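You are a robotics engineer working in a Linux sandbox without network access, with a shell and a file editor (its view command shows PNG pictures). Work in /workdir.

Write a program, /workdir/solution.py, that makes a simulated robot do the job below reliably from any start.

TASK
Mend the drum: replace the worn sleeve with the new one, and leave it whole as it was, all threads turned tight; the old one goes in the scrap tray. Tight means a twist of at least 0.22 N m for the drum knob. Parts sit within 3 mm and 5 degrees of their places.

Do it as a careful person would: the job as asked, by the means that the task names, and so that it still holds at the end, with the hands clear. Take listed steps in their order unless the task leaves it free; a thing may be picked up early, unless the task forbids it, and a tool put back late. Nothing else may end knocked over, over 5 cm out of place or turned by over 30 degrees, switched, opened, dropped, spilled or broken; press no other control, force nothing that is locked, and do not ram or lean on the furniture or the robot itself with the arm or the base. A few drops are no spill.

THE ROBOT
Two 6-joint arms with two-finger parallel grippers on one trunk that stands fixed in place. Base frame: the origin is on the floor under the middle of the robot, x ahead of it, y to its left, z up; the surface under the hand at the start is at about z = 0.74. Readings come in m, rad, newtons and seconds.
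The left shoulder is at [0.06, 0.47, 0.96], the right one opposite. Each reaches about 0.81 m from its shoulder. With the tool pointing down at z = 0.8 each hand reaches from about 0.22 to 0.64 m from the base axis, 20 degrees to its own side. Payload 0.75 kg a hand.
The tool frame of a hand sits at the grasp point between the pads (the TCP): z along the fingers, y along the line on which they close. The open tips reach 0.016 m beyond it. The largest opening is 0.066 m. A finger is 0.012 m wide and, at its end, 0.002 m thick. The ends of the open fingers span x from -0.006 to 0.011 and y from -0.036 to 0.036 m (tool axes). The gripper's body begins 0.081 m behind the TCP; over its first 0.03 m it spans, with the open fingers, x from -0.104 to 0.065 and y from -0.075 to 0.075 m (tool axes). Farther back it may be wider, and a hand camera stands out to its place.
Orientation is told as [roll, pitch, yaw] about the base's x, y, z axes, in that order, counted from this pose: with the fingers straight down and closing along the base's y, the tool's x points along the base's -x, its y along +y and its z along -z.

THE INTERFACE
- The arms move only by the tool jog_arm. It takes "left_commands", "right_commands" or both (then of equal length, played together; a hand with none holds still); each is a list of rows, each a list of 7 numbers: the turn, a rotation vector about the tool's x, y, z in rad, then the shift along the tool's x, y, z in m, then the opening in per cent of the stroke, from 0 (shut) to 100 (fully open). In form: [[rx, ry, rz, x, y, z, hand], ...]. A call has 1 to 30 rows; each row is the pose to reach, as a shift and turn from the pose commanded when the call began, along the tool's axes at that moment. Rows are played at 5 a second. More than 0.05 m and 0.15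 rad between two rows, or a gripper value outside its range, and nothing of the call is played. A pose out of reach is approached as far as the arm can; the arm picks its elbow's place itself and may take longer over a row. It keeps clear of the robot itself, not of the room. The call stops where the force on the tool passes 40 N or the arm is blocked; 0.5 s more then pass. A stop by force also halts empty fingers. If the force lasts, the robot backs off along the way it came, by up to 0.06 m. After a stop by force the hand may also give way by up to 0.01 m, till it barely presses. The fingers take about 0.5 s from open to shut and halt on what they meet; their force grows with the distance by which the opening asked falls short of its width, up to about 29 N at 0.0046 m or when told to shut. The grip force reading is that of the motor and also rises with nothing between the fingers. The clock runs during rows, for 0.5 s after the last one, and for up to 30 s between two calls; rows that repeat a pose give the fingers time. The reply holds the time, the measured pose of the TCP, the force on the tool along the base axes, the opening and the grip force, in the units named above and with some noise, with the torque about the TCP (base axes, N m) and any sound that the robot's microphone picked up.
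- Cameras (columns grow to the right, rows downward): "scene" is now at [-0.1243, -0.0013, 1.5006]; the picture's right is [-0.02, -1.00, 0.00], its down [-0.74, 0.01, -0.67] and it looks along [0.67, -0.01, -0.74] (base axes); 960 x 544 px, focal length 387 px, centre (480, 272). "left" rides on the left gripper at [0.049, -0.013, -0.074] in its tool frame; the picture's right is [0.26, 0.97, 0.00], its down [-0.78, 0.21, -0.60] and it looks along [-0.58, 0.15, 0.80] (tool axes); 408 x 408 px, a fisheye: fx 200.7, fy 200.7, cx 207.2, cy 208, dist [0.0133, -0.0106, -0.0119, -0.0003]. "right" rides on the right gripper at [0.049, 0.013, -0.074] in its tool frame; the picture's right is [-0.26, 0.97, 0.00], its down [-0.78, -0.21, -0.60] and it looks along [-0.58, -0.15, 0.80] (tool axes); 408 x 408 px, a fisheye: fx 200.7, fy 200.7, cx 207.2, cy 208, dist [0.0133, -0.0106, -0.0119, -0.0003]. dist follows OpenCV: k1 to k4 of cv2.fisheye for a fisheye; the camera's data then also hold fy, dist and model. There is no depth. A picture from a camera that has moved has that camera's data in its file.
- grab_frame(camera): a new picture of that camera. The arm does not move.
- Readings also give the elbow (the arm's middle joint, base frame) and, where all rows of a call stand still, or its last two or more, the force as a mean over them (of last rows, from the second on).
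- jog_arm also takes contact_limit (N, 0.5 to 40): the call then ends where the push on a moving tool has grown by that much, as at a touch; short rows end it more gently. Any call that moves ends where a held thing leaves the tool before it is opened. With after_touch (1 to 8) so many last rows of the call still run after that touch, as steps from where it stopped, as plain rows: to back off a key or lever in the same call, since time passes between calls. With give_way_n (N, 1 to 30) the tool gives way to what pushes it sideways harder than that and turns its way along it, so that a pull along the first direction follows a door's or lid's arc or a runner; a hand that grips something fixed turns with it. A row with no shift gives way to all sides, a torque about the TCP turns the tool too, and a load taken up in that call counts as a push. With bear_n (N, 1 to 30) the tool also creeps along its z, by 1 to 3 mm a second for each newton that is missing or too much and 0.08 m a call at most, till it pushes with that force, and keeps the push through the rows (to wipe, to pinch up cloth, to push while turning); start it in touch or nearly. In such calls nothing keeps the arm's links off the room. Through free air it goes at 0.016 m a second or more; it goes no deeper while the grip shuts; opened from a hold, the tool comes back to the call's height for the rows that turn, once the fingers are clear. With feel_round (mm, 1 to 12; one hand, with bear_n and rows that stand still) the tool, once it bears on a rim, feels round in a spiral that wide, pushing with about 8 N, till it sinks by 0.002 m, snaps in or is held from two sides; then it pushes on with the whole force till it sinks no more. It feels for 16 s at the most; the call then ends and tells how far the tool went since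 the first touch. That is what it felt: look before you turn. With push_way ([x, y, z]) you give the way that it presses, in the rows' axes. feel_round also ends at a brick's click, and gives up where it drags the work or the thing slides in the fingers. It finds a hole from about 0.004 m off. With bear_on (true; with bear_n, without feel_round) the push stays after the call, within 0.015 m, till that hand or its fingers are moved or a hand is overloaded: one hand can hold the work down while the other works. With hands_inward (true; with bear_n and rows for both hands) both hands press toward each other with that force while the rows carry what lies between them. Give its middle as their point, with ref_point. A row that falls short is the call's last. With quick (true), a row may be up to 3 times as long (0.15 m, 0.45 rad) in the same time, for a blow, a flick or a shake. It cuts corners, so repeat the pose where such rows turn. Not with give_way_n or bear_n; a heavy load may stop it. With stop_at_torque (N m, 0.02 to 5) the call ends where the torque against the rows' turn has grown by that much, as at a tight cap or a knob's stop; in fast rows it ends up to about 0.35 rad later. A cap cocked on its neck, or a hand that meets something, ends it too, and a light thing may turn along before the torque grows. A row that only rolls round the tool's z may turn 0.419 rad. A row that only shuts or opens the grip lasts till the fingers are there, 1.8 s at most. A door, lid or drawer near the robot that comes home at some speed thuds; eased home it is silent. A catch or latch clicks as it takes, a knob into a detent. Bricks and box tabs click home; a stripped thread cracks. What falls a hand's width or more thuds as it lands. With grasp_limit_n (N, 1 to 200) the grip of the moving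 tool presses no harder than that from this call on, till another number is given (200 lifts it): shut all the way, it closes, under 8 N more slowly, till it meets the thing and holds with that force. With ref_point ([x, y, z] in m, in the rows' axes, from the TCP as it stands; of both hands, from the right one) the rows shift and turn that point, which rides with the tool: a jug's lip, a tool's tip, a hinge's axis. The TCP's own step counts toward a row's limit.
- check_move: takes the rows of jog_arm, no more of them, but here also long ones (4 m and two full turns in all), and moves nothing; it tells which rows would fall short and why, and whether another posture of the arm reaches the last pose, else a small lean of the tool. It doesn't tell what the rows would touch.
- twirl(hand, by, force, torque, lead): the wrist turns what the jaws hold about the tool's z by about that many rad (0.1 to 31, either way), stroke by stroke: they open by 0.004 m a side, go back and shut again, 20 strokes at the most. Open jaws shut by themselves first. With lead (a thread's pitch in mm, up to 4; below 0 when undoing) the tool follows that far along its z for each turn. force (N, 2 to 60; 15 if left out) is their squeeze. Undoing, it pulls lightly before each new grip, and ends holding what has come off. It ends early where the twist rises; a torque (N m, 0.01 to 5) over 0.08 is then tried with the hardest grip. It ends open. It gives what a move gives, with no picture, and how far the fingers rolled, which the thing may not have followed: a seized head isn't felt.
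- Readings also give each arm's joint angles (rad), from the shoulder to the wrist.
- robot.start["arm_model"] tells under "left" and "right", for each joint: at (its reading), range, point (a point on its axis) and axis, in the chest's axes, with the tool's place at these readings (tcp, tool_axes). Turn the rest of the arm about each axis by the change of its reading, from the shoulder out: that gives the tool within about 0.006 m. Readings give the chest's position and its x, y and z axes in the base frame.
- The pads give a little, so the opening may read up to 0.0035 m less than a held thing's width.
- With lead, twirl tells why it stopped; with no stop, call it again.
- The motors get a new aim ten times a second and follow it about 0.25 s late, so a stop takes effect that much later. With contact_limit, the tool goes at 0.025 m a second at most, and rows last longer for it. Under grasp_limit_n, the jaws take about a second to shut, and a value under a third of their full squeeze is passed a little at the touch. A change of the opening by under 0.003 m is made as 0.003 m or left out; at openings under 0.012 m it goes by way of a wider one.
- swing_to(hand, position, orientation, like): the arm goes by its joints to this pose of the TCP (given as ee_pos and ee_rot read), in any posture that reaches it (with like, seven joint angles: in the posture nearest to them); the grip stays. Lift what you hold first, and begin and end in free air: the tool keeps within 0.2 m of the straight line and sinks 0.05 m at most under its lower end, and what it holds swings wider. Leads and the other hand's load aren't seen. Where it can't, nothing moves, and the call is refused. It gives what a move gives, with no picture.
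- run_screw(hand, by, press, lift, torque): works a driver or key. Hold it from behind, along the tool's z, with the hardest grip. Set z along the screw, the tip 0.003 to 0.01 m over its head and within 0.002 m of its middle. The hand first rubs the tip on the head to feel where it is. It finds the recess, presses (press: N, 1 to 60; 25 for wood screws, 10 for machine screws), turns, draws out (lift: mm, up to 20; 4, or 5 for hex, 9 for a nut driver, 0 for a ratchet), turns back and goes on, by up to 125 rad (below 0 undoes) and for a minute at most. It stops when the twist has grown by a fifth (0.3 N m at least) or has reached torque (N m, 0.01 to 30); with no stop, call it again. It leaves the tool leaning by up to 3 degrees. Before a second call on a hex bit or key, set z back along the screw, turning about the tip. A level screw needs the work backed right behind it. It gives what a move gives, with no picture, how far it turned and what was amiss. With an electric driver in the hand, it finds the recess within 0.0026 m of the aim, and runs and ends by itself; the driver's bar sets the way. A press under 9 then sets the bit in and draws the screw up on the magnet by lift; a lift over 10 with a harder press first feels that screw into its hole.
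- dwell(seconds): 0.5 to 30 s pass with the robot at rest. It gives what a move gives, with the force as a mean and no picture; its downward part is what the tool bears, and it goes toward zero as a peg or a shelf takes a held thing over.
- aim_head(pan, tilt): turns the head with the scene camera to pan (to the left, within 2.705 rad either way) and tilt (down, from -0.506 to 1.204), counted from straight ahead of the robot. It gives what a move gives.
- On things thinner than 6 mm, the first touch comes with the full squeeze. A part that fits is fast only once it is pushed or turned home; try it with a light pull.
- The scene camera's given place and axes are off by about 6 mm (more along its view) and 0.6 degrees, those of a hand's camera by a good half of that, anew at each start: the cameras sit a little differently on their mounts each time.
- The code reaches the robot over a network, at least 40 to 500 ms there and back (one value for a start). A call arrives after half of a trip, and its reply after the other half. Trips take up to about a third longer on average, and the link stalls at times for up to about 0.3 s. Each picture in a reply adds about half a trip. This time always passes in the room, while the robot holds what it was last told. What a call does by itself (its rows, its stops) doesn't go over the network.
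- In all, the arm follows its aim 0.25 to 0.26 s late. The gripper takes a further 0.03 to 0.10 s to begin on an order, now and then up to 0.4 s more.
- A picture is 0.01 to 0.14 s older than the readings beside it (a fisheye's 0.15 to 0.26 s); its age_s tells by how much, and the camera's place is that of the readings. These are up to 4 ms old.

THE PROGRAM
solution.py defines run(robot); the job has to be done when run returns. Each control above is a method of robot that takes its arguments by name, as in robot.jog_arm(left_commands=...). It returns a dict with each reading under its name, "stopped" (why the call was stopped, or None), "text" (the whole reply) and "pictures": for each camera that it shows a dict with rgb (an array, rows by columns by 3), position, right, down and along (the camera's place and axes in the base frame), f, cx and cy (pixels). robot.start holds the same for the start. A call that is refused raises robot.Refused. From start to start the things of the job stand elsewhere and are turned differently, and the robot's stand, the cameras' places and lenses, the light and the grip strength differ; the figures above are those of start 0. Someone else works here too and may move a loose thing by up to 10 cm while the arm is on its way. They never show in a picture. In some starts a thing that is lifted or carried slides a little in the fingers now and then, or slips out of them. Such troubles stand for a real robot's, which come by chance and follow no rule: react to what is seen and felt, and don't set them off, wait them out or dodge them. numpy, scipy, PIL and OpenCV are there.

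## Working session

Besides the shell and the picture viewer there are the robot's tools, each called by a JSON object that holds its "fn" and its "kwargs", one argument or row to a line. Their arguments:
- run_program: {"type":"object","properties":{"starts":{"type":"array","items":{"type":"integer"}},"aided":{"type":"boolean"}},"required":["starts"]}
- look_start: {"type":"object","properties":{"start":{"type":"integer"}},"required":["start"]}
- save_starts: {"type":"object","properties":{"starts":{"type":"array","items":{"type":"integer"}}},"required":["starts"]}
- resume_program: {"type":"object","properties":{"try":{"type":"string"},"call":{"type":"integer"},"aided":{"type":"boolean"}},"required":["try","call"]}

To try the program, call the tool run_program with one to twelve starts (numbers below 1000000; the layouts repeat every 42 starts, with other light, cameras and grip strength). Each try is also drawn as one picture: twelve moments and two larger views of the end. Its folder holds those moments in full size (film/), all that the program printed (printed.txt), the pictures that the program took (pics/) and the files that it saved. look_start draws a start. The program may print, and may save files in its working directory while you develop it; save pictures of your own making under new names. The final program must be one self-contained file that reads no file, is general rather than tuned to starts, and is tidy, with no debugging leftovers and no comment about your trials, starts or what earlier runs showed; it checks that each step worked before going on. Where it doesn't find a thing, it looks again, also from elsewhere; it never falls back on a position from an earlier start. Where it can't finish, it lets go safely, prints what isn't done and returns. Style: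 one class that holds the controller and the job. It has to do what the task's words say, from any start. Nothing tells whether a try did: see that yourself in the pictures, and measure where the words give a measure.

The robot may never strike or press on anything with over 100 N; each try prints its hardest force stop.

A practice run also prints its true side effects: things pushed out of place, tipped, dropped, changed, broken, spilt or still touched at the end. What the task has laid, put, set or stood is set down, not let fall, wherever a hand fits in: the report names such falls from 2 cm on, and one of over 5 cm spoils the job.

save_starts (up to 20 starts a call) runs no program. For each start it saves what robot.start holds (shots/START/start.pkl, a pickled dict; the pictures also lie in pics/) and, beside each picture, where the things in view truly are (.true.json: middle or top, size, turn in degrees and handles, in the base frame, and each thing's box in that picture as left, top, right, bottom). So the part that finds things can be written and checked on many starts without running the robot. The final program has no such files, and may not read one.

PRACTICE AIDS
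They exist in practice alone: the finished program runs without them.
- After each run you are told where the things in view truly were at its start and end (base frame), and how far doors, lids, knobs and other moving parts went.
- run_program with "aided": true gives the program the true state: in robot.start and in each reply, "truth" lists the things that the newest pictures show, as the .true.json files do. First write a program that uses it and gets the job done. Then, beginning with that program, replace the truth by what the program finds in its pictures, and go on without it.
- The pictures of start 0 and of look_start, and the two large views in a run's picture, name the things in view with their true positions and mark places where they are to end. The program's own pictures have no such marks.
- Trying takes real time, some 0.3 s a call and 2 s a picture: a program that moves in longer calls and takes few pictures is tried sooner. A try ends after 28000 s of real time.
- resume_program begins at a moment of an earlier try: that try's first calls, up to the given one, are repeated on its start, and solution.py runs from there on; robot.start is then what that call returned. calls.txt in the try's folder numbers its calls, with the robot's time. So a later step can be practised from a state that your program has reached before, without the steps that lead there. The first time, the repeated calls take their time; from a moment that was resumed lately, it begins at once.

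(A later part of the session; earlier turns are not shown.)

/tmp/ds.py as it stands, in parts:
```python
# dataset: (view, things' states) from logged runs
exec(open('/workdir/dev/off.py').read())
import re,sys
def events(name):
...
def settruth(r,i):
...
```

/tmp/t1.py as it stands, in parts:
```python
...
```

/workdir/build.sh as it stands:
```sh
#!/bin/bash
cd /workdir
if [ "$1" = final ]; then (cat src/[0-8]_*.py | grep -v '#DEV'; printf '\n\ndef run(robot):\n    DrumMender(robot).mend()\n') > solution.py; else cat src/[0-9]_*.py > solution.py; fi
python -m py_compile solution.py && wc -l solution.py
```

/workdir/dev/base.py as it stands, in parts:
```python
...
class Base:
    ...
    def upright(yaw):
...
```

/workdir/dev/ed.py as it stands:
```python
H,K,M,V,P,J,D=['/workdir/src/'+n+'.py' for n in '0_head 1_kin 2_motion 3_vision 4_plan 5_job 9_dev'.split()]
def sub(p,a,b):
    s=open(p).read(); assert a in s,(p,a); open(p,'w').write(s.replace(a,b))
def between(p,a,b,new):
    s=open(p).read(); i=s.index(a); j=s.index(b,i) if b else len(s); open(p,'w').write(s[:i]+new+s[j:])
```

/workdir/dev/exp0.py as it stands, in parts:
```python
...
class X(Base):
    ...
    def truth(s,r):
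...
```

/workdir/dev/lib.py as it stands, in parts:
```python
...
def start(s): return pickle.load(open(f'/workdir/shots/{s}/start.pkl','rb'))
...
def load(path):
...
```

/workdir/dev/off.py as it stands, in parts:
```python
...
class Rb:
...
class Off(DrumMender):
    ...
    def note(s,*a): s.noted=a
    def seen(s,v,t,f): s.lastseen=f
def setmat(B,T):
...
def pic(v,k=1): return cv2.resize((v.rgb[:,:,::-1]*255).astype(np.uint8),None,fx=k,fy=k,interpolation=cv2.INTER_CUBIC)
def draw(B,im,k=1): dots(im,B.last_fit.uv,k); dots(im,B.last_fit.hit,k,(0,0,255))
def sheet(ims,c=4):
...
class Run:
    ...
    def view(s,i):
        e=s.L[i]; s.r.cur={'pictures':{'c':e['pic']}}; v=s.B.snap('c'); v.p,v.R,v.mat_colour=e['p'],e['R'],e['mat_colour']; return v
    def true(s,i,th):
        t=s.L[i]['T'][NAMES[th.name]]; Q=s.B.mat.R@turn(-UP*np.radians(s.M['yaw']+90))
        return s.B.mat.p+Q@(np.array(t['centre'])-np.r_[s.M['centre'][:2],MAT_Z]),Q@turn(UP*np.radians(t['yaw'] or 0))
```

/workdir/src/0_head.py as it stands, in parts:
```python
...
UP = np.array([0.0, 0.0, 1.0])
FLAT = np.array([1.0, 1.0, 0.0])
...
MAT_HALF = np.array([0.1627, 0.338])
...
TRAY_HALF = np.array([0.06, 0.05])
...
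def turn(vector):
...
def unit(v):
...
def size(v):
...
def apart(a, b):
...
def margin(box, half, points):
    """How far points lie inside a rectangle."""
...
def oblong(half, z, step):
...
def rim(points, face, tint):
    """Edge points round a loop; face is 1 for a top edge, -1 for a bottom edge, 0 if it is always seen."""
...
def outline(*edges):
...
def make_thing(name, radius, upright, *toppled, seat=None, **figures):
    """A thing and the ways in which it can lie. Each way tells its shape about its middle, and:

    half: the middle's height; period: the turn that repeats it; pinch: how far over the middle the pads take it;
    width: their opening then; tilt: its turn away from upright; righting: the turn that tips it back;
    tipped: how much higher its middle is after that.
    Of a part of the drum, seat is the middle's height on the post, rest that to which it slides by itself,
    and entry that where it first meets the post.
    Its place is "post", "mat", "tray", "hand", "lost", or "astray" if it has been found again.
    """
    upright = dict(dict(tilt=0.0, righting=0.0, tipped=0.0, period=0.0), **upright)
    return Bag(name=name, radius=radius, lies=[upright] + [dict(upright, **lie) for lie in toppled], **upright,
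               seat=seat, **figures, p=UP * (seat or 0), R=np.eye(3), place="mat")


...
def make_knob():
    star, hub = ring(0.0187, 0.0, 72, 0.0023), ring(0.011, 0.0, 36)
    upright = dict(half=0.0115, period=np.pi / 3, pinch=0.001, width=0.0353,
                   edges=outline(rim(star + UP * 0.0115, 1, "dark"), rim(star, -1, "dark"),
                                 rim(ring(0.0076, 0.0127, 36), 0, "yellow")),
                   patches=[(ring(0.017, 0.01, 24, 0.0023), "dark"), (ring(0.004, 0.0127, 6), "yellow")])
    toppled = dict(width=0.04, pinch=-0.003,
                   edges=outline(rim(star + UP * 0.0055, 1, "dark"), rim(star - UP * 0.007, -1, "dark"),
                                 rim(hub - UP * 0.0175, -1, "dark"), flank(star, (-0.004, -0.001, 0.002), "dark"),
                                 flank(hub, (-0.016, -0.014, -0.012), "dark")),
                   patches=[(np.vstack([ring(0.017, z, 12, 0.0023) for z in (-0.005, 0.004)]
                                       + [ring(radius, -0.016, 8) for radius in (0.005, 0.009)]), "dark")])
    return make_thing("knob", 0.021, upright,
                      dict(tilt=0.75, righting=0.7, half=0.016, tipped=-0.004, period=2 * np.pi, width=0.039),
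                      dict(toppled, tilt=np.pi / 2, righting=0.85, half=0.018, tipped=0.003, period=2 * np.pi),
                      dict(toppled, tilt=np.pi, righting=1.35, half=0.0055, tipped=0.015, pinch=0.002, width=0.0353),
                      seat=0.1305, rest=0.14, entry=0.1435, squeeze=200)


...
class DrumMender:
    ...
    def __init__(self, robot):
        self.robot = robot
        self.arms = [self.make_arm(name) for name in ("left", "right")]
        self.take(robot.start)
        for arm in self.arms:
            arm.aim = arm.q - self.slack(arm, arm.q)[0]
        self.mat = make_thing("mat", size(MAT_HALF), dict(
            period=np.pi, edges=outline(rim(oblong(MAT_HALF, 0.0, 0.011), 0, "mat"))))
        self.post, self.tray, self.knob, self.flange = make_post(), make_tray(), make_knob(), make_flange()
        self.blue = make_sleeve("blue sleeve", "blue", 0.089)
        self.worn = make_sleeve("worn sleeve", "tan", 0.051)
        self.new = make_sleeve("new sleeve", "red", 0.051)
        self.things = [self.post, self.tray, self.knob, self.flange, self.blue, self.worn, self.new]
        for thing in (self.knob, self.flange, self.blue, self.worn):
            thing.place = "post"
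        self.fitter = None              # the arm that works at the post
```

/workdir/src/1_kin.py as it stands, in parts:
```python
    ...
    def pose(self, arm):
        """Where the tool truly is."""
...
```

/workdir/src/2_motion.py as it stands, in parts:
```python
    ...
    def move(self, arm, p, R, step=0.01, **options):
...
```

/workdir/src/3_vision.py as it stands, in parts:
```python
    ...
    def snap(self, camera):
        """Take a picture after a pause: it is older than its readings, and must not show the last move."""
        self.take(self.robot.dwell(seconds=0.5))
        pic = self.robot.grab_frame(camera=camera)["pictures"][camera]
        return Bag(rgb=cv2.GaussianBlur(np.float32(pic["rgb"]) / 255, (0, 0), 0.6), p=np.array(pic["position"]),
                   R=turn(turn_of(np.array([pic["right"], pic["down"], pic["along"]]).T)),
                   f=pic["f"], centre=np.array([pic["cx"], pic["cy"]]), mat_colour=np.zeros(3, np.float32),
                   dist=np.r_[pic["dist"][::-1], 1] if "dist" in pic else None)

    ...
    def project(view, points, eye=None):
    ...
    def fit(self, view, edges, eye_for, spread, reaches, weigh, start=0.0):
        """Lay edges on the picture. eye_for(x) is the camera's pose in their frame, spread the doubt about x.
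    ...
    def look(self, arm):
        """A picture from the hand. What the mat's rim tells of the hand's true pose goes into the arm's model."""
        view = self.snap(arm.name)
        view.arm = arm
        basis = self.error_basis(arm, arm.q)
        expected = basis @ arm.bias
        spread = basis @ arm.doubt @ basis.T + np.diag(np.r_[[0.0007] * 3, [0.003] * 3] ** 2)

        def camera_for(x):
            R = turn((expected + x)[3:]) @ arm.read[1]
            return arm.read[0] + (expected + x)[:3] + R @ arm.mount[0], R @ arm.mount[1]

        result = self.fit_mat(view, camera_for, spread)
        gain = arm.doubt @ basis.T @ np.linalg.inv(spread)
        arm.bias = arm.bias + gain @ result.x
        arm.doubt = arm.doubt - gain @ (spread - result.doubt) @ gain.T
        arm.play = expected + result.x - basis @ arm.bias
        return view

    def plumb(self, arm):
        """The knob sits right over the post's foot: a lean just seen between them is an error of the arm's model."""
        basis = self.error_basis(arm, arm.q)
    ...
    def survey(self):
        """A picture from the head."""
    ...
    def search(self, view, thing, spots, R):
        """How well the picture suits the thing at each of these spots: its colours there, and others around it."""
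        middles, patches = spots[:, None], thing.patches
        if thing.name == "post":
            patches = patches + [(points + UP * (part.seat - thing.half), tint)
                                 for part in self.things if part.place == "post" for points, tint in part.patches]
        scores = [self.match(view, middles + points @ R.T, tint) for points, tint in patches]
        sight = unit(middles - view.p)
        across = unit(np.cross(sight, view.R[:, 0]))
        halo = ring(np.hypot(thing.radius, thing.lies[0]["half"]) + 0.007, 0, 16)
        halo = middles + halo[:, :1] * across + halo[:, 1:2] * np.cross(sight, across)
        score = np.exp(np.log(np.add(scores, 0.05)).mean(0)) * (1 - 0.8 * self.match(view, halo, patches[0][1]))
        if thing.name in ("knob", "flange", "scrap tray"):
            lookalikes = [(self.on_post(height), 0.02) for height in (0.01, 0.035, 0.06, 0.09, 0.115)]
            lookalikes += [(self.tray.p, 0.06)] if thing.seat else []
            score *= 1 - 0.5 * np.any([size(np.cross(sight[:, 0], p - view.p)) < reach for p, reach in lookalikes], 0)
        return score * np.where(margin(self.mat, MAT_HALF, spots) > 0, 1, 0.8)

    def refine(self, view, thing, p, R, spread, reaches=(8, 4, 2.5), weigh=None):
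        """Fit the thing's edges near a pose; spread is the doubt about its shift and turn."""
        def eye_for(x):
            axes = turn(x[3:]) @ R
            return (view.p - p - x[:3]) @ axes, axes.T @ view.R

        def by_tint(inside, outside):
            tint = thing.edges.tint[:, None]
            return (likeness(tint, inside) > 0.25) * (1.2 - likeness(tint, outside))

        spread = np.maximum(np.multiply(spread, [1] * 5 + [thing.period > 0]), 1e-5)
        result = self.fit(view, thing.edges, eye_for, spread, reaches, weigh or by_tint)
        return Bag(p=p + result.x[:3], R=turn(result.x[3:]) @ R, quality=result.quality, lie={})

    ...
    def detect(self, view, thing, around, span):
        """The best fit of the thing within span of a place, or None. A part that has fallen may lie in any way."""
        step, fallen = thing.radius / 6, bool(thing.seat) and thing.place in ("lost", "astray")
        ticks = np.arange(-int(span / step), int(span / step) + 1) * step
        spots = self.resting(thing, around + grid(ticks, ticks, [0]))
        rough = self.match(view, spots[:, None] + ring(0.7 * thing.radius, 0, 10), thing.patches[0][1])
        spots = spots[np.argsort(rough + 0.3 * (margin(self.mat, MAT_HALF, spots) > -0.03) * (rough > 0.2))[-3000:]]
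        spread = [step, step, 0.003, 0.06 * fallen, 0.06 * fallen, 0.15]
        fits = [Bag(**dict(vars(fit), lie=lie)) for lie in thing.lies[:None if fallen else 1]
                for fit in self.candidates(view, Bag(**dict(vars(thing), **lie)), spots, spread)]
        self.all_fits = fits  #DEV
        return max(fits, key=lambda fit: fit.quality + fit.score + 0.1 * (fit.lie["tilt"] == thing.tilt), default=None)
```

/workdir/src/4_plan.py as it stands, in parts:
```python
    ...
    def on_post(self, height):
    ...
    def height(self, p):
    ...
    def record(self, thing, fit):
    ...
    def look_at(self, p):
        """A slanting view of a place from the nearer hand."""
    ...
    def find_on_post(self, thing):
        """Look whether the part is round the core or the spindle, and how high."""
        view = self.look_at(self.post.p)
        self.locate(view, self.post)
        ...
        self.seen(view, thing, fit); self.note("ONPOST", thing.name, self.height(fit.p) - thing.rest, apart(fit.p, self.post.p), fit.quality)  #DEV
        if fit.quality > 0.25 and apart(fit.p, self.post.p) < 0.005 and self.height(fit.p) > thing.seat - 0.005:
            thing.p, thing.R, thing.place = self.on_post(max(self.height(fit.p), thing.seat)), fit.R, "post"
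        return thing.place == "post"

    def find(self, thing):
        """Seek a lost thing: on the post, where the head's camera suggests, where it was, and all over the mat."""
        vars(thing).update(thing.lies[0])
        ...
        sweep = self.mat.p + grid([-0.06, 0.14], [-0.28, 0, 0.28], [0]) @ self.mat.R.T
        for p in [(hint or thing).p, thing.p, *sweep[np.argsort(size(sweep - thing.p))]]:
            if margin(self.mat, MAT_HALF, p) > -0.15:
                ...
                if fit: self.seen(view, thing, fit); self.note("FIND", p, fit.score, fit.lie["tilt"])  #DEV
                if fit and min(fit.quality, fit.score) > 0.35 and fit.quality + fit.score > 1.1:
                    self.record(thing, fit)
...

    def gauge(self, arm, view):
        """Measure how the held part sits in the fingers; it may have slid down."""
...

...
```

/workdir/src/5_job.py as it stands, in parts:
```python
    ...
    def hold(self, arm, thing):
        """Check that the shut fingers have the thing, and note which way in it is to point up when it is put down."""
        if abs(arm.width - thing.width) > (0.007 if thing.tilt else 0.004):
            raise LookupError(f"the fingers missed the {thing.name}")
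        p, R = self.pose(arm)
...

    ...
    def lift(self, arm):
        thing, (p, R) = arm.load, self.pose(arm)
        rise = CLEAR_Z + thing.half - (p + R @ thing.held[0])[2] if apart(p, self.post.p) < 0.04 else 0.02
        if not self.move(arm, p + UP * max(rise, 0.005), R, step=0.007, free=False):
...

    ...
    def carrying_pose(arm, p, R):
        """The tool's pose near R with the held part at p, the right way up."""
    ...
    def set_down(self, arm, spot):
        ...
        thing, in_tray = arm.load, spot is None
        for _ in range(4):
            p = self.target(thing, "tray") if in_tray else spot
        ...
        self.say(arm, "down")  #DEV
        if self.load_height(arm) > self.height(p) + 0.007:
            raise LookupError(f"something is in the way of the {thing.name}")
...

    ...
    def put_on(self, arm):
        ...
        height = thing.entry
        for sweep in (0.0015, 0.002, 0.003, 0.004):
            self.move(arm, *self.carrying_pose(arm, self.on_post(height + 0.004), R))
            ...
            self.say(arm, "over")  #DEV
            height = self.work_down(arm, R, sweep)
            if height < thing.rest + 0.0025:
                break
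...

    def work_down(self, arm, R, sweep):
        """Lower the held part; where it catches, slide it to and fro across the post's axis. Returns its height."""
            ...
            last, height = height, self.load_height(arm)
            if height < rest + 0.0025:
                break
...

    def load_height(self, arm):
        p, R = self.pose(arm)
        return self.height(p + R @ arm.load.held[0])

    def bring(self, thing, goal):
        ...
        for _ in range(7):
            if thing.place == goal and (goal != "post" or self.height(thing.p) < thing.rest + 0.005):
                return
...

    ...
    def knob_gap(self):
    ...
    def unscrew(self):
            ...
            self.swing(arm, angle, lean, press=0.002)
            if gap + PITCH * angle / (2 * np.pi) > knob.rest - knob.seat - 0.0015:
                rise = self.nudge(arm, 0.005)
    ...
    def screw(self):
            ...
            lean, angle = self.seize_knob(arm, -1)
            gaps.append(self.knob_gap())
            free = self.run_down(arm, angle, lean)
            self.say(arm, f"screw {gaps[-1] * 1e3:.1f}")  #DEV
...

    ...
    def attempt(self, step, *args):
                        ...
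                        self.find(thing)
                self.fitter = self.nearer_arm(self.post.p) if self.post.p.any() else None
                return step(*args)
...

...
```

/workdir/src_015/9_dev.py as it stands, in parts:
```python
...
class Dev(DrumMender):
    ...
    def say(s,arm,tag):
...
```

```bash
cd /workdir && cat > /tmp/e.py <<'EOF'
exec(open('dev/ed.py').read())
sub(H,'p=UP * (seat or 0)','p=UP * (seat or upright["half"])')
sub(H,'period=np.pi, edges=outline(rim(oblong(MAT_HALF' if False else 'seat=0.1305, rest=0.14,','seat=0.1305, rest=0.139,')
sub(K,'period=np.pi, edges=outline(rim(oblong(MAT_HALF','half=0.0, period=np.pi, edges=outline(rim(oblong(MAT_HALF')
sub(J,'if self.post.p.any() else None','if self.post.p[0] else None')
sub(J,'knob.rest - knob.seat - 0.0015','knob.rest - knob.seat - 0.0005')
sub(J,'if height < thing.rest + 0.0025:','if height < thing.rest + 0.002:')
sub(J,'if height < rest + 0.0025:','if height < rest + 0.002:')
sub(J,'self.height(thing.p) < thing.rest + 0.005','self.height(thing.p) < thing.rest + 0.002')
sub(J,'''            gaps.append(self.knob_gap())
''','''            if self.height(knob.p) > knob.rest + 0.0022:
                self.hold(arm, knob)
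                raise LookupError("the knob sits askew on the spindle")
            gaps.append(self.knob_gap())
''')
sub(P,'''        if fit.quality > 0.25 and apart(fit.p, self.post.p) < 0.005 and self.height(fit.p) > thing.seat - 0.005:
            thing.p, thing.R, thing.place = self.on_post(max(self.height(fit.p), thing.seat)), fit.R, "post"
''','''        height = self.height(fit.p)
        if fit.quality > (0.45 if thing is self.knob else 0.25) and height > thing.seat - 0.005:
            thing.p = self.on_post(height if thing is self.knob or height > thing.rest + 0.007 else thing.rest)
            thing.R, thing.place = fit.R, "post"
''')
sub(P,"min(fit.quality, fit.score) > 0.35 and fit.quality + fit.score > 1.1","fit.quality > 0.3 and fit.score > 0.5")
sub(V,'''        view.arm = arm
''','')
sub(V,'''        arm.play = expected + result.x - basis @ arm.bias
        return view''','''        arm.play = expected + result.x - basis @ arm.bias
        p, R = self.pose(arm)
        view.arm, view.fingers = arm, [(p + R @ [0, side * (arm.width / 2 + 0.7 * radius), z], radius) for side in (-1, 1)
                                       for z, radius in ((0.006, 0.008), (-0.012, 0.016), (-0.036, 0.026), (-0.06, 0.032))]
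        return view''')
sub(V,'''dist=np.r_[pic["dist"][::-1], 1] if "dist" in pic else None)''','''dist=np.r_[pic["dist"][::-1], 1] if "dist" in pic else None, fingers=[])''')
sub(V,'''            lookalikes += [(self.tray.p, 0.06)] if thing.seat else []
''','''            lookalikes += [(self.tray.p, 0.06)] * bool(thing.seat) + view.fingers * (thing.name == "knob")
''')
sub('dev/off.py',"e['mat_colour']; return v","""e['mat_colour']
        if e['arm']:
            _,q,(p,R),w=e['arm']; pc=e['pic']; Q=v.R@np.array([pc['right'],pc['down'],pc['along']]); p=v.p+Q@(p-pc['position']); R=Q@R
            v.fingers=[(p + R @ [0, side * (w / 2 + 0.7 * radius), z], radius) for side in (-1, 1) for z, radius in ((0.006, 0.008), (-0.012, 0.016), (-0.036, 0.026), (-0.06, 0.032))]
        return v""")
EOF
python /tmp/e.py; timeout 500 python /tmp/c3.py 019_start7:knob:92-102; cat > /tmp/w.py <<'EOF'
import re,glob,sys,numpy as np
R={'new':51,'blue':89,'flange':114,'knob':139};S={}
for f in sorted(glob.glob('runs/'+sys.argv[1]+'/notes.txt')):
    h=[]
    for l in open(f):
        m=re.search(r' post \[([^\]]*)\] q',l)
        if m: pz=float(m[1].split()[2])
        m=re.search(r'work.*load-post \[([^\]]*)\]',l)
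        if m: h.append(round(float(m[1].split()[2])-pz+10-R[n],1))
        if ('PLAN' in l or 'screw' in l) and h: S.setdefault(n,[]).append((h[-1],len(h))); h=[]
        if 'PLAN' in l: n=l.split()[3]
for k,v in S.items(): print(k,*['%s/%d'%x for x in sorted(v)])
EOF
python /tmp/w.py '01[459]_*'
```

```text
new -3.5/4 -2.4/5 -2.3/4 -2.0/2 -1.8/2 -1.7/4 -1.5/2 -1.4/2 -1.1/2 -1.1/2 -1.0/2 -1.0/2 -0.9/2 -0.9/2 -0.8/2 -0.7/2 -0.7/4 -0.5/2 -0.5/4 -0.3/2
blue -1.9/3 -1.7/4 -1.4/3 -1.3/2 -1.3/2 -1.3/2 -1.2/2 -1.2/2 -1.2/3 -1.1/2 -1.1/6 -1.0/2 -0.9/3 -0.8/2 -0.7/2 -0.6/2 -0.4/2 -0.4/2 -0.4/2
flange -1.5/3 -1.1/3 -1.1/8 -1.0/19 -0.9/3 -0.9/13 -0.8/3 -0.8/13 -0.6/3 -0.5/9 -0.3/3 -0.2/3 0.0/7 0.6/13 0.6/27 0.9/2 1.0/7 1.5/43 1.6/13
knob -1.1/1 -0.9/1 -0.9/2 -0.8/1 -0.4/1 -0.2/1 -0.2/1 0.0/1 0.2/1 0.3/1 0.3/1 0.3/1 0.4/1 1.2/3 1.4/1 3.3/1 3.3/2 3.3/2Traceback (most recent call last):
  File "/tmp/e.py", line 4, in <module>
    sub(K,'period=np.pi, edges=outline(rim(oblong(MAT_HALF','half=0.0, period=np.pi, edges=outline(rim(oblong(MAT_HALF')
    ~~~^^^^^^^^^^^^^^^^^^^^^^^^^^^^^^^^^^^^^^^^^^^^^^^^^^^^^^^^^^^^^^^^^^^^^^^^^^^^^^^^^^^^^^^^^^^^^^^^^^^^^^^^^^^^^^^^^
  File "<string>", line 3, in sub
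AssertionError: ('/workdir/src/1_kin.py', 'period=np.pi, edges=outline(rim(oblong(MAT_HALF')
Traceback (most recent call last):
  File "/tmp/c3.py", line 4, in <module>
    name,tn,idx=arg.split(':'); r=Run(name); B=r.B
                                  ~~~^^^^^^
  File "<string>", line 28, in __init__
  File "<string>", line 200, in __init__
  File "<string>", line 133, in make_thing
KeyError: 'half'
```

```bash
cd /workdir && sed -i '2,3d' /tmp/e.py && sed -i 's/^sub(K,/sub(H,/' /tmp/e.py && python /tmp/e.py; timeout 500 python /tmp/c3.py 019_start7:knob:92-102; cat > /tmp/w2.py <<'EOF'
import re,glob,sys,numpy as np
for f in sorted(glob.glob('runs/'+sys.argv[1]+'/notes.txt')):
    s=open(f).read(); i=s.rfind('PLAN flange post'); j=s.find('PLAN',i+5)
    if i<0: continue
    o=[f[5:-10]]
    for l in s[i:j].split('\n'):
        m=re.search(r' post \[([^\]]*)\] q',l)
        if m: pz=float(m[1].split()[2])
        m=re.search(r'(over|work).* Fz (\S+).*load-post \[([^\]]*)\]',l)
        if m: v=np.array(m[3].split(),float); o.append('%s(%.1f,%.1f|%.0f)'%(m[1][0].upper()*(m[1]=='over'),v[0],v[1],v[2]-pz+10))
    if len(o)>int(sys.argv[2]): print(*o)
EOF
python /tmp/w2.py '01[59]_*' 6
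```

```text
019_start7 knob 92 d0.33 true 151 | 87 [-97.   8.   8.] yaw -114 0:0.27/0.36 43:0.31/0.39 90:0.61/0.34 180:0.59/0.35 t1.9
019_start7 knob 93 d0.91 true 151 | 177 [-6. -2.  2.] yaw 20 0:0.35/0.50 43:0.39/0.48 90:0.74/0.48 180:0.74/0.53 t1.7
019_start7 knob 94 d0.29 true 151 | 77 [-95.   5.  10.] yaw -104 0:0.34/0.27 43:0.33/0.31 90:0.55/0.30 180:0.54/0.30 t1.8
019_start7 knob 95 d0.33 true 151 | 177 [-93.   3.  -1.] yaw 59 0:0.36/0.22 43:0.34/0.29 90:0.56/0.32 180:0.57/0.35 t1.6
019_start7 knob 96 d0.35 true 151 | 88 [-85.   3.  10.] yaw 110 0:0.30/0.31 43:0.30/0.40 90:0.50/0.40 180:0.52/0.34 t1.7
019_start7 knob 97 d0.26 true 151 | 98 [-6.  4.  7.] yaw -107 0:0.31/0.33 43:0.32/0.41 90:0.70/0.42 180:0.61/0.43 t1.9
019_start7 knob 98 d0.46 true 151 | 90 [-77.  60. 122.] yaw 19 90:0.29/0.23 180:0.25/0.21 t1.7
019_start7 knob 99 d0.37 true 151 | 86 [-1. -4. -3.] yaw 30 0:0.36/0.40 43:0.41/0.53 90:0.77/0.44 180:0.79/0.36 t1.8
019_start7 knob 100 d0.52 true 151 | 3 [-6. 17. -8.] yaw -4 0:0.37/0.72 43:0.39/0.59 90:0.74/0.43 180:0.68/0.41 t1.8
019_start7 knob 101 d0.45 true 151 | 88 [-111.   16.    6.] yaw 55 90:0.28/0.34 180:0.28/0.24 t1.6
015_start11 O(-0.1,-1.4|141) (1.4,0.6|130) (0.0,-0.4|121) (1.5,-2.1|119) (1.4,-2.0|119) (1.2,-1.9|119) (0.7,-1.3|119) (0.7,-1.2|119) (0.7,-1.1|119) (0.7,-1.1|119) (0.7,-1.1|119) (0.7,-1.0|119) (0.6,-0.9|119) O(0.1,-0.2|121) (0.0,-0.4|113)
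015_start13 O(0.2,-0.2|141) (0.0,-0.3|130) (0.6,-0.8|122) (1.8,-1.6|119) (1.6,-1.7|119) (1.7,-1.7|119) (1.6,-1.7|119) (1.5,-1.7|119) (1.4,-1.8|119) (1.4,-1.6|119) (1.3,-1.7|119) (1.3,-1.6|119) (1.3,-1.5|119) O(0.1,-0.2|122) (0.5,-0.4|115)
015_start17 O(-0.7,0.2|139) (1.0,1.4|129) (1.0,0.2|122) (1.1,-0.2|122) (1.2,-0.4|122) (1.4,-0.5|122) (1.4,-0.5|122) (1.0,-0.5|122) (1.0,-0.5|122) (0.9,-0.4|122) (0.8,-0.4|122) (0.9,-0.4|122) (0.9,-0.3|122) O(0.7,-0.4|124) (1.3,-1.1|121) (1.2,-0.9|121) (1.1,-1.0|121) (1.0,-1.0|121) (0.9,-1.0|121) (0.8,-1.0|121) (0.8,-1.2|121) (0.9,-1.2|121) (0.8,-1.1|121) (0.6,-1.1|121) (0.7,-1.1|120) (-0.1,-0.1|121) O(-0.3,-0.1|124) (1.6,-0.8|121) (1.5,-0.8|121) (0.7,-1.1|121) (0.5,-0.9|121) (0.8,-0.7|121) (0.3,-1.0|121) (-0.1,-0.7|120) (-0.1,-0.3|120) (0.0,-0.1|121) (0.0,-0.1|120) (-0.1,0.0|120) (1.5,-0.6|121) O(0.6,0.1|123) (1.7,-0.6|121) (-1.5,-0.4|121) (1.4,0.1|121) (1.1,0.0|121) (0.9,-0.2|121) (-0.8,0.2|120) (0.0,0.3|116)
015_start26 O(0.4,-0.1|139) (1.8,-2.7|138) (1.8,-2.7|138) (1.8,-2.8|138) (1.8,-2.5|138) (-1.0,1.2|133) (-0.1,0.7|121) (0.1,-0.4|114)
015_start30 O(1.0,-2.2|144) (0.3,0.6|133) (-0.7,-0.3|122) (1.0,-1.4|122) (0.9,-1.3|122) (1.0,-1.3|122) (0.9,-1.2|122) (0.8,-1.1|122) (-0.7,0.6|119) (-0.3,0.6|114)
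019_start16 O(-0.1,-0.1|140) (0.7,-0.8|130) (1.2,-0.6|121) (1.5,-0.8|121) (1.2,-0.8|121) (1.2,-0.8|121) (1.1,-0.8|121) (1.0,-0.8|121) (1.0,-0.8|121) (0.9,-0.8|121) (0.9,-0.8|121) (0.8,-0.7|121) (0.7,-0.8|121) O(-0.0,-0.3|123) (-0.2,-1.4|121) (-0.1,-1.4|121) (-0.0,-1.3|121) (-0.0,-1.3|121) (0.1,-1.3|121) (0.1,-1.3|121) (0.1,-1.3|121) (0.1,-1.2|121) (0.2,-1.2|121) (0.2,-1.2|121) (0.1,-1.0|121) (0.1,-0.9|121) O(-0.5,-0.1|124) (-0.2,-0.3|121) (-0.2,0.0|120) (0.4,-0.1|115)
019_start39 O(-0.3,0.8|140) (-0.3,1.5|130) (1.2,0.0|122) (1.4,0.3|122) (0.6,0.4|122) (0.5,0.5|122) (0.5,0.3|122) (0.3,-0.1|122) (0.3,0.1|122) (0.2,0.1|122) (0.1,-0.1|122) (0.4,0.6|122) (0.5,0.5|122) O(1.1,0.4|125) (1.0,1.4|121) (0.9,1.3|122) (0.6,0.5|122) (0.3,-0.1|122) (-0.5,-0.4|122) (-0.6,0.6|117) (-0.5,0.6|113)
019_start7 O(-0.1,-0.1|140) (0.1,-0.1|129) (0.5,0.7|122) (1.0,-0.3|122) (1.3,-0.6|121) (1.3,-0.7|121) (1.3,-0.7|121) (1.3,-1.0|121) (1.1,-1.1|121) (1.1,-1.2|121) (0.9,-1.2|121) (0.9,-1.2|121) (0.9,-1.2|121) O(1.4,0.2|125) (-0.2,-0.3|116)
```

```bash
cd /workdir && cat > /tmp/e.py <<'EOF'
exec(open('dev/ed.py').read())
between(J,"    def work_down","    def load_height",'''    def work_down(self, arm, R):
        """Lower the held part; where it catches, slide it to and fro across the post's axis. Returns its height."""
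        thing, p, sweep = arm.load, self.load_place(arm), 0.0
        for _ in range(14):
            height = self.height(p)
            drop = 0.003 if sweep else 0.08 if thing.rest + 0.02 < height < thing.entry - 0.004 else 0.01
            goal = self.on_post(max(height - drop, thing.rest - 0.004))
            across = turn(UP * 0.3) @ unit((goal - p) * FLAT)
            self.move(arm, *self.carrying_pose(arm, goal + sweep * across, R), step=0.002 if sweep else 0.005, free=False)
            self.say(arm, f"work {sweep:.4f}")  #DEV
            last, p = p, self.load_place(arm)
            if self.height(p) < thing.rest + 0.002:
                break
            if p[2] < goal[2] + 0.0025 or (sweep and p[2] < last[2] - 0.0015):
                sweep = 0.0 if p[2] < last[2] - 0.0015 else sweep
            elif not sweep or apart(p, last) < 0.0007:
                sweep = np.clip(sweep + 0.0006, 0.002, 0.0045)
        return self.height(p)

''')
sub(J,'''            if p[2] < goal[2] + 0.0025 or (sweep and p[2] < last[2] - 0.0015):
                sweep = 0.0 if p[2] < last[2] - 0.0015 else sweep
''','''            if p[2] < (last[2] - 0.0015 if sweep else goal[2] + 0.0025):
                sweep = 0.0
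''')
sub(J,'''    def load_height(self, arm):
        p, R = self.pose(arm)
        return self.height(p + R @ arm.load.held[0])
''','''    def load_place(self, arm):
        p, R = self.pose(arm)
        return p + R @ arm.load.held[0]
''')
sub(J,"self.load_height(arm) > self.height(p) + 0.007","self.load_place(arm)[2] > p[2] + 0.007")
sub(J,"(p + R @ thing.held[0])[2] if","self.load_place(arm)[2] if")
sub(J,"for sweep in (0.0015, 0.002, 0.003, 0.004):","for _ in range(4):")
sub(J,"self.work_down(arm, R, sweep)","self.work_down(arm, R)")
sub(J,'''        if abs(arm.width - thing.width) > (0.007 if thing.tilt else 0.004):
''','''        if thing.tilt and arm.width > 0.018:
            thing.width = arm.width
        if abs(arm.width - thing.width) > 0.004:
''')
between(P,"        for p in [(hint or thing).p","    def gauge",'''        best, merit = None, 1.05
        for p in [(hint or thing).p, thing.p, *sweep[np.argsort(size(sweep - thing.p))]]:
            if merit < 1.25 and margin(self.mat, MAT_HALF, p) > -0.15:
                view = self.look_at(p)
                fit = self.detect(view, thing, p, 0.15)
                if fit: self.seen(view, thing, fit); self.note("FIND", p, fit.score, fit.lie["tilt"])  #DEV
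                if fit and fit.score > 0.5 and fit.score + fit.quality > merit:
                    best, merit = fit, fit.score + fit.quality
        if not best:
            raise RuntimeError(f"the {thing.name} is nowhere to be seen")
        self.record(thing, best)
        in_tray = thing is self.worn and margin(self.tray, TRAY_HALF, thing.p) > 0.018
        thing.place = "tray" if in_tray else "astray" if thing.seat else "mat"

''')
EOF
python /tmp/e.py; ./build.sh; python - <<'EOF'
exec(open('/workdir/dev/off.py').read())
ims=[]
for s in (32,20,36,8):
    d=start(s);T=truth(s);B=Off(Rb(d)); setmat(B,T); v=B.survey()
    for th in (B.post,B.tray):
        f=B.detect(v,th,B.mat.p,.4); B.record(th,f)
    print(s,T['scrap tray']['centre'],[(g.p.round(3),round(g.score,2),round(g.quality,2)) for g in B.all_fits])
    B.refine(v,th,f.p,f.R,[1e-5]*6,(2.5,)); im=pic(v,2); draw(B,im,2); ims.append(cv2.getRectSubPix(im,(760,380),tuple(map(float,B.project(v,B.mat.p)*2))))
sheet(ims,2)
EOF
```

```text
1329 solution.py
32 [0.561, 0.129, 0.764] [(array([ 0.68, -0.07,  0.76]), np.float64(0.54), np.float64(0.5)), (array([ 0.69, -0.06,  0.75]), np.float64(0.38), np.float64(0.47)), (array([ 0.68, -0.1 ,  0.76]), np.float64(0.43), np.float64(0.56)), (array([0.55, 0.12, 0.76]), np.float64(0.56), np.float64(0.42)), (array([ 0.69, -0.09,  0.76]), np.float64(0.56), np.float64(0.49)), (array([ 0.67, -0.09,  0.75]), np.float64(0.49), np.float64(0.4)), (array([ 0.67, -0.08,  0.75]), np.float64(0.58), np.float64(0.24)), (array([ 0.67, -0.08,  0.75]), np.float64(0.51), np.float64(0.31)), (array([ 0.69, -0.06,  0.75]), np.float64(0.39), np.float64(0.44)), (array([0.52, 0.13, 0.76]), np.float64(0.53), np.float64(0.43)), (array([ 0.68, -0.07,  0.75]), np.float64(0.54), np.float64(0.43)), (array([0.55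, 0.12, 0.76]), np.float64(0.55), np.float64(0.54)), (array([ 0.68, -0.07,  0.76]), np.float64(0.55), np.float64(0.56)), (array([0.53, 0.13, 0.77]), np.float64(0.61), np.float64(0.36)), (array([ 0.68, -0.07,  0.75]), np.float64(0.5), np.float64(0.22))]
20 [0.488, -0.147, 0.764] [(array([ 0.48, -0.15,  0.77]), np.float64(0.78), np.float64(0.81)), (array([ 0.47, -0.14,  0.77]), np.float64(0.86), np.float64(0.9)), (array([ 0.48, -0.15,  0.77]), np.float64(0.78), np.float64(0.81)), (array([ 0.48, -0.15,  0.76]), np.float64(0.82), np.float64(0.81)), (array([ 0.48, -0.14,  0.76]), np.float64(0.78), np.float64(0.42)), (array([ 0.48, -0.16,  0.76]), np.float64(0.85), np.float64(0.51)), (array([ 0.48, -0.15,  0.76]), np.float64(0.75), np.float64(0.26)), (array([ 0.47, -0.15,  0.76]), np.float64(0.68), np.float64(0.25)), (array([ 0.47, -0.15,  0.76]), np.float64(0.79), np.float64(0.43)), (array([ 0.47, -0.15,  0.76]), np.float64(0.74), np.float64(0.43)), (array([ 0.48, -0.15,  0.76]), np.float64(0.76), np.float64(0.38)), (array([ 0.47, -0.14,  0.76]), np.float64(0.69), np.float64(0.32)), (array([0.69, 0.14, 0.75]), np.float64(0.55), np.float64(0.53))]
36 [0.561, 0.189, 0.764] [(array([0.56, 0.19, 0.76]), np.float64(0.86), np.float64(0.92)), (array([0.55, 0.18, 0.76]), np.float64(0.78), np.float64(0.54)), (array([0.56, 0.19, 0.76]), np.float64(0.86), np.float64(0.93)), (array([0.56, 0.19, 0.76]), np.float64(0.85), np.float64(0.93)), (array([0.55, 0.18, 0.77]), np.float64(0.75), np.float64(0.61)), (array([0.56, 0.19, 0.76]), np.float64(0.68), np.float64(0.31)), (array([0.56, 0.19, 0.76]), np.float64(0.85), np.float64(0.92)), (array([0.56, 0.19, 0.77]), np.float64(0.71), np.float64(0.38)), (array([0.56, 0.19, 0.76]), np.float64(0.78), np.float64(0.53)), (array([0.56, 0.2 , 0.77]), np.float64(0.66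), np.float64(0.28)), (array([0.55, 0.19, 0.76]), np.float64(0.71), np.float64(0.38)), (array([0.56, 0.2 , 0.76]), np.float64(0.67), np.float64(0.32)), (array([0.42, 0.03, 0.76]), np.float64(0.48), np.float64(0.28)), (array([0.75, 0.05, 0.75]), np.float64(0.51), np.float64(0.64)), (array([0.76, 0.04, 0.75]), np.float64(0.56), np.float64(0.61))]
8 [0.488, 0.053, 0.764] [(array([0.48, 0.05, 0.77]), np.float64(0.8), np.float64(0.89)), (array([0.48, 0.05, 0.77]), np.float64(0.8), np.float64(0.88)), (array([0.48, 0.06, 0.77]), np.float64(0.77), np.float64(0.67)), (array([0.48, 0.06, 0.76]), np.float64(0.68), np.float64(0.68)), (array([0.48, 0.06, 0.76]), np.float64(0.69), np.float64(0.33)), (array([0.48, 0.06, 0.76]), np.float64(0.68), np.float64(0.68)), (array([0.48, 0.06, 0.76]), np.float64(0.65), np.float64(0.35)), (array([0.48, 0.06, 0.76]), np.float64(0.65), np.float64(0.26)), (array([0.48, 0.07, 0.76]), np.float64(0.65), np.float64(0.24)), (array([0.48, 0.07, 0.76]), np.float64(0.68), np.float64(0.4)), (array([0.48, 0.06, 0.76]), np.float64(0.64), np.float64(0.24)), (array([0.48, 0.07, 0.76]), np.float64(0.64), np.float64(0.22)), (array([ 0.68, -0.27,  0.75]), np.float64(0.56), np.float64(0.43)), (array([ 0.69, -0.26,  0.75]), np.float64(0.48), np.float64(0.4)), (array([ 0.69, -0.26,  0.75]), np.float64(0.47), np.float64(0.39))]
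```

View /workdir/v/z.png

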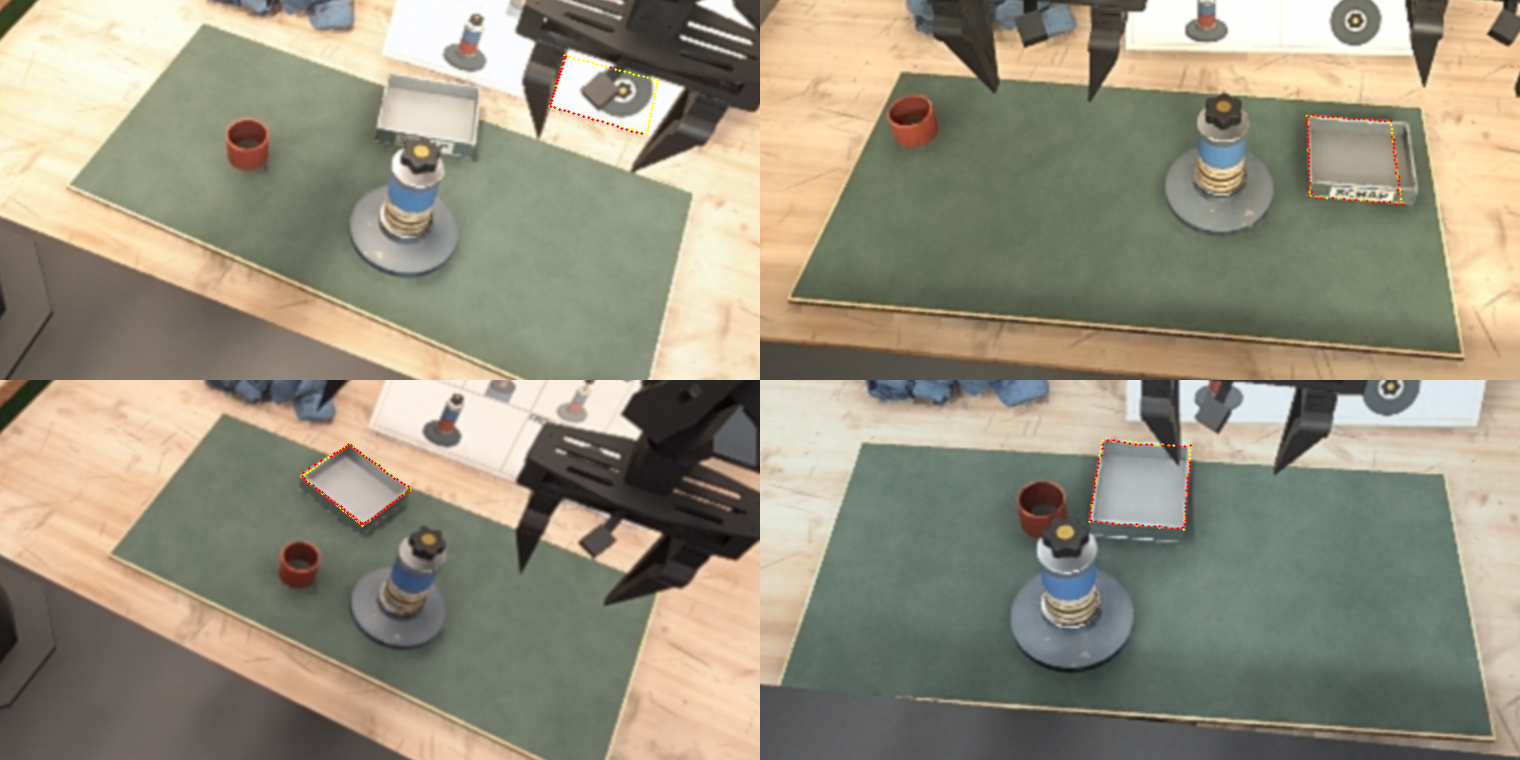

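```bash
cd /workdir && cat > /tmp/e.py <<'EOF'
exec(open('dev/ed.py').read())
between(V,'''        if thing.name in ("knob", "flange", "scrap tray"):''',"    def refine",'''        if thing.name in ("knob", "flange"):
            lookalikes = [(self.on_post(height), 0.02) for height in (0.01, 0.035, 0.06, 0.09, 0.115)]
            lookalikes += [(self.tray.p, 0.06)] + view.fingers * (thing.name == "knob")
            score *= 1 - 0.5 * np.any([size(np.cross(sight[:, 0], p - view.p)) < reach for p, reach in lookalikes], 0)
        elif thing.name == "scrap tray":
            score *= apart(spots, self.post.p) > 0.09
        return score * np.clip(1 + 20 * margin(self.mat, MAT_HALF, spots), 0.8 if thing.seat else 0.2, 1)

''')
sub(V,"step, fallen = thing.radius / 6, bool","step, fallen = min(thing.radius / 6, 0.005), bool")
EOF
python /tmp/e.py; timeout 550 python /tmp/t1.py > /tmp/o1 & cat /tmp/rp.py; cat > /tmp/c4.py <<'EOF'
# re-run locate on all logged hand views of loose things; compare with the logged result
exec(open('/tmp/ds.py').read())
S={}
for f in sorted(glob.glob('runs/'+sys.argv[1])):
    name=f[5:]; r=Run(name); B=r.B; ev=events(name)
    for i,e in ev.items():
        for th in B.things[1:]:
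            if th.name in e and not e[th.name][2] and th.name in sys.argv[2:] and r.L[i]['arm']:
                try: settruth(r,i)
                except Exception: continue
                if th.place not in('mat','tray'): continue
                v=r.view(i); ft=B.detect(v,th,th.p+[.03,.04,0],0.13)
                if not ft or size(ft.p-e[th.name][0])>.003 or ft.quality<.45: print(name,i,th.name,ft and ((ft.p-th.p)*1e3,ft.quality,ft.score),(e[th.name][0]-th.p)*1e3,e[th.name][1])
                if ft: S.setdefault(th.name,[]).append((ft.score,ft.quality))
for k,a in S.items(): print(k,len(a),np.percentile(a,[0,10,50],axis=0).T.ravel())
EOF
timeout 550 python /tmp/c4.py '01[45]_*' 'scrap tray' knob flange 'worn sleeve' 'new sleeve' 'blue sleeve'; wait; cat /tmp/o1
```

```text
# replay of hand pictures through look()
exec(open('/workdir/dev/off.py').read())
import sys,re
class Replay(Run):
    def __init__(s,name):
        super().__init__(name); S=int(name.split('start')[1]); d=start(S if S<40 else 0); mat=s.B.mat; s.r=Rb(d); B=s.B=Off(s.r); B.mat=mat
        s.nom={}; s.right=set()
        for a in B.arms:
            v=B.snap(a.name); s.nom[a.name]=(a.read[1].T@(v.p-a.read[0]),a.read[1].T@v.R,v.f,v.centre)
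            if S<40: B.calibrate_mount(a)
        if S>=40:
            for i in (0,1): B.calibrate_mount(s.arm(i))
        s.ev={}; cur=False
        for l in open(f'/workdir/runs/{name}/notes.txt'):
            m=re.search(r'pic(\d+) m([\d.]+) ([a-z ]+) \[([^\]]*)\] q([\d.]+)',l)
            if 'PLAN' in l: cur=' right ' in l
            if m and cur: s.right.add(int(m[1]))
            if m and 'held' not in l: s.ev.setdefault(int(m[1]),{})[m[3]]=np.array(m[4].split(),float)/1e3
    def arm(s,i):
        B=s.B; pc=s.L[i]['pic']
        if 'dist' not in pc: s.r.cur={'pictures':{'scene':pc}}; return None
        if s.L[i].get('arm'):
            n,q,read,w=s.L[i]['arm']; a=B.arms[n=='right']; a.q,a.read,a.width=q,read,w; s.r.cur={'pictures':{n:pc}}; return a
        a=B.arms[i in (1,4) or i in s.right]
        s.r.cur={'pictures':{a.name:pc}}; v=B.snap(a.name); mp,mR=s.nom[a.name][:2]
        R=v.R@mR.T; a.read=(v.p-R@mp,R); q=a.at.copy()
        q=B.inverse(a,a.read[0],B.attitude(a,a.read[0]),q); q[5]=-B.roll_of(a,*a.read)*np.sign(a.axes[5]@a.tool[:,2])
        a.q=B.inverse(a,*a.read,q); return a
7 True no truth
8 [ 5. -5.] -0.4 q0.67 post 3 0.86/0.53 scra 5 0.90/0.80 new  1 0.58/0.81 |0.93 0.74 4 |0.91 0.69 10
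10 [-1.  2.] 0.3 q0.78 post 4 0.82/0.55 scra 2 0.96/0.91 new  6 0.57/0.93 |0.99 0.66 6 |0.99 0.47 3
13 True no truth
19 [-0. 22.] -0.4 q0.58 post 1 0.83/0.57 scra 1 0.85/0.95 new  3 0.63/0.95 |1.00 0.60 5 |1.00 0.28 14
20 [18. 14.] -0.4 q0.73 post 3 0.82/0.57 scra 17 0.90/0.86 new  3 0.67/0.95 |0.96 0.72 11 |1.00 0.52 7
22 [13. -2.] -0.3 q0.64 post 3 0.83/0.55 scra 3 0.96/0.97 new  5 0.68/0.92 |0.96 0.76 5 |1.00 0.54 5
25 [ 8. -8.] -0.9 q0.63 post 1 0.83/0.58 scra 1 0.88/0.93 new  2 0.67/0.95 |0.99 0.54 3 |1.00 0.38 26
27 [-11.  -4.] 0.4 q0.74 post 4 0.85/0.58 scra 2 0.81/0.73 new  5 0.64/0.93 |1.00 0.73 1 |1.00 0.49 3
34 [13. -4.] -0.5 q0.67 post 0 0.86/0.61 scra 5 0.94/0.83 new  2 0.64/0.89 |0.99 0.68 5 |1.00 0.58 4
35 [-5. -6.] -0.2 q0.56 post 2 0.83/0.56 scra 2 0.96/0.88 new  3 0.73/0.96 |1.00 0.47 16 |1.00 0.29 6
38 [-6. -0.] 0.1 q0.58 post 2 0.85/0.54 scra 1 0.85/0.88 new  5 0.69/0.92 |1.00 0.48 6 |1.00 0.45 3
0.6692028045654297 0.1998078326793021 {0.801}Traceback (most recent call last):
  File "/tmp/c4.py", line 8, in <module>
    if th.name in e and not e[th.name][2] and th.name in sys.argv[2:] and r.L[i]['arm']:
                                                                          ~~~~~~^^^^^^^
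KeyError: 'arm'
```

```bash
cd /workdir && sed -i "s/and r.L\[i\]\['arm'\]/and 'dist' in r.L[i]['pic']/" /tmp/c4.py && sed -i "s/if e\['arm'\]:/if e.get('arm'):/" dev/off.py && (timeout 550 python /tmp/c4.py '01[0-59]_*' 'scrap tray' > /tmp/o1 & timeout 550 python /tmp/c4.py '01[459]_*' knob flange 'worn sleeve' 'new sleeve' 'blue sleeve'; wait; cat /tmp/o1)
```

```text
014_start2 72 knob (array([ 0.79,  0.33, -1.5 ]), np.float64(0.7037037037037037), np.float64(0.7173595428466797)) [ 1.9   0.24 -4.8 ] 0.69
014_start8 64 knob (array([-1.11,  0.83, -1.5 ]), np.float64(0.7777777777777778), np.float64(0.8995757102966309)) [-0.13  0.67 -5.2 ] 0.67
015_start12 42 worn sleeve (array([ 0.4 , -2.19, -2.  ]), np.float64(0.5238095238095238), np.float64(0.7553017735481262)) [ 2.08 -0.19 -6.9 ] 0.61
015_start12 47 worn sleeve (array([ 3.72,  1.35, -2.  ]), np.float64(0.6071428571428571), np.float64(0.7115439772605896)) [ 4.13  1.34 -5.7 ] 0.61
015_start12 73 knob (array([-1.19, -0.05, -1.5 ]), np.float64(0.7685185185185185), np.float64(0.8562246561050415)) [ 0.35  0.12 -8.3 ] 0.56
015_start16 32 blue sleeve None [-0.64  0.73 -0.1 ] 0.18
015_start16 42 worn sleeve (array([-0.71,  4.02, -2.  ]), np.float64(0.75), np.float64(0.8505681753158569)) [-1.11  4.93 -4.9 ] 0.75
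015_start16 66 blue sleeve None [-0.94  0.43 -0.2 ] 0.1
015_start17 42 worn sleeve (array([ 0.88, -0.4 , -2.  ]), np.float64(0.6190476190476191), np.float64(0.8604342937469482)) [ 2.26  1.15 -5.9 ] 0.63
015_start17 44 worn sleeve (array([ 0.56, -0.8 , -2.  ]), np.float64(0.5476190476190477), np.float64(0.8689998388290405)) [ 1.96  0.75 -5.  ] 0.61
015_start17 50 worn sleeve (array([ 2.3 , -0.19, -0.01]), np.float64(0.6547619047619048), np.float64(0.7987219095230103)) [ 3.77  0.49 -4.8 ] 0.63
015_start30 75 knob (array([ 0.61,  0.34, -1.5 ]), np.float64(0.5925925925925926), np.float64(0.8870790004730225)) [ 2.07  0.12 -5.3 ] 0.62
015_start39 26 flange (array([-0.41,  0.72,  0.74]), np.float64(1.0), np.float64(0.994349479675293)) [92.43 35.72 -0.  ] 0.22
015_start9 50 new sleeve (array([-1.16,  2.76, -2.  ]), np.float64(0.32142857142857145), np.float64(0.537704348564148)) [ 0.39  3.33 -3.5 ] 0.3
knob 81 [0.49 0.8  0.9  0.54 0.75 0.88]
flange 79 [0.62 0.84 0.95 0.88 0.97 1.  ]
blue sleeve 80 [0.67 0.85 0.93 0.5  0.69 0.86]
worn sleeve 79 [0.63 0.71 0.84 0.52 0.6  0.82]
new sleeve 85 [0.54 0.83 0.92 0.32 0.75 0.87]Traceback (most recent call last):
  File "/tmp/c4.py", line 5, in <module>
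    name=f[5:]; r=Run(name); B=r.B; ev=events(name)
                  ~~~^^^^^^
  File "<string>", line 28, in __init__
FileNotFoundError: [Errno 2] No such file or directory: '/workdir/runs/010_start10/log.pkl'
```

```bash
cd /workdir && timeout 550 python /tmp/c4.py '01[3459]_*' 'scrap tray'; grep -h "scrap tray \[.*q" runs/01[459]*/notes.txt | grep -v pic3\  | awk '{print $3,$4,$(NF-6)}' | tr '\n' ';' | cut -c1-900
```

```text
scrap tray 22 [0.56 0.65 0.71 0.67 0.74 0.81]
pic40 m0.57 q0.96;pic47 m0.12 q0.81;pic57 m0.03 q0.88;pic10 m0.38 q0.94;pic15 m0.37 q0.94;pic20 m0.38 q0.96;pic25 m0.39 q0.94;pic40 m0.05 q0.81;pic52 m0.60 q0.76;pic40 m0.24 q0.75;pic58 m0.42 q0.86;pic40 m0.26 q0.78;pic40 m0.13 q0.79;pic46 m0.10 q0.81;pic46 m0.01 q0.81;pic47 m0.16 q0.74;pic25 m0.80 q0.93;pic33 m0.80 q0.92;pic47 m0.07 q0.86;pic67 m0.85 q0.86;pic49 m0.07 q0.72;pic46 m0.13 q0.79;pic56 m0.02 q0.85;pic108 m0.62 q0.79;pic48 m0.14 q0.79;pic48 m0.00 q0.75;pic27 m0.78 q0.92;pic40 m0.02 q0.85;pic40 m0.15 q0.72;pic46 m0.11 q0.81;pic51 m0.58 q0.90;pic50 m0.07 q0.85;pic60 m0.02 q0.86;pic56 m0.30 q0.85;
```

```bash
cd /workdir && ./build.sh
```

```text
1331 solution.py
```

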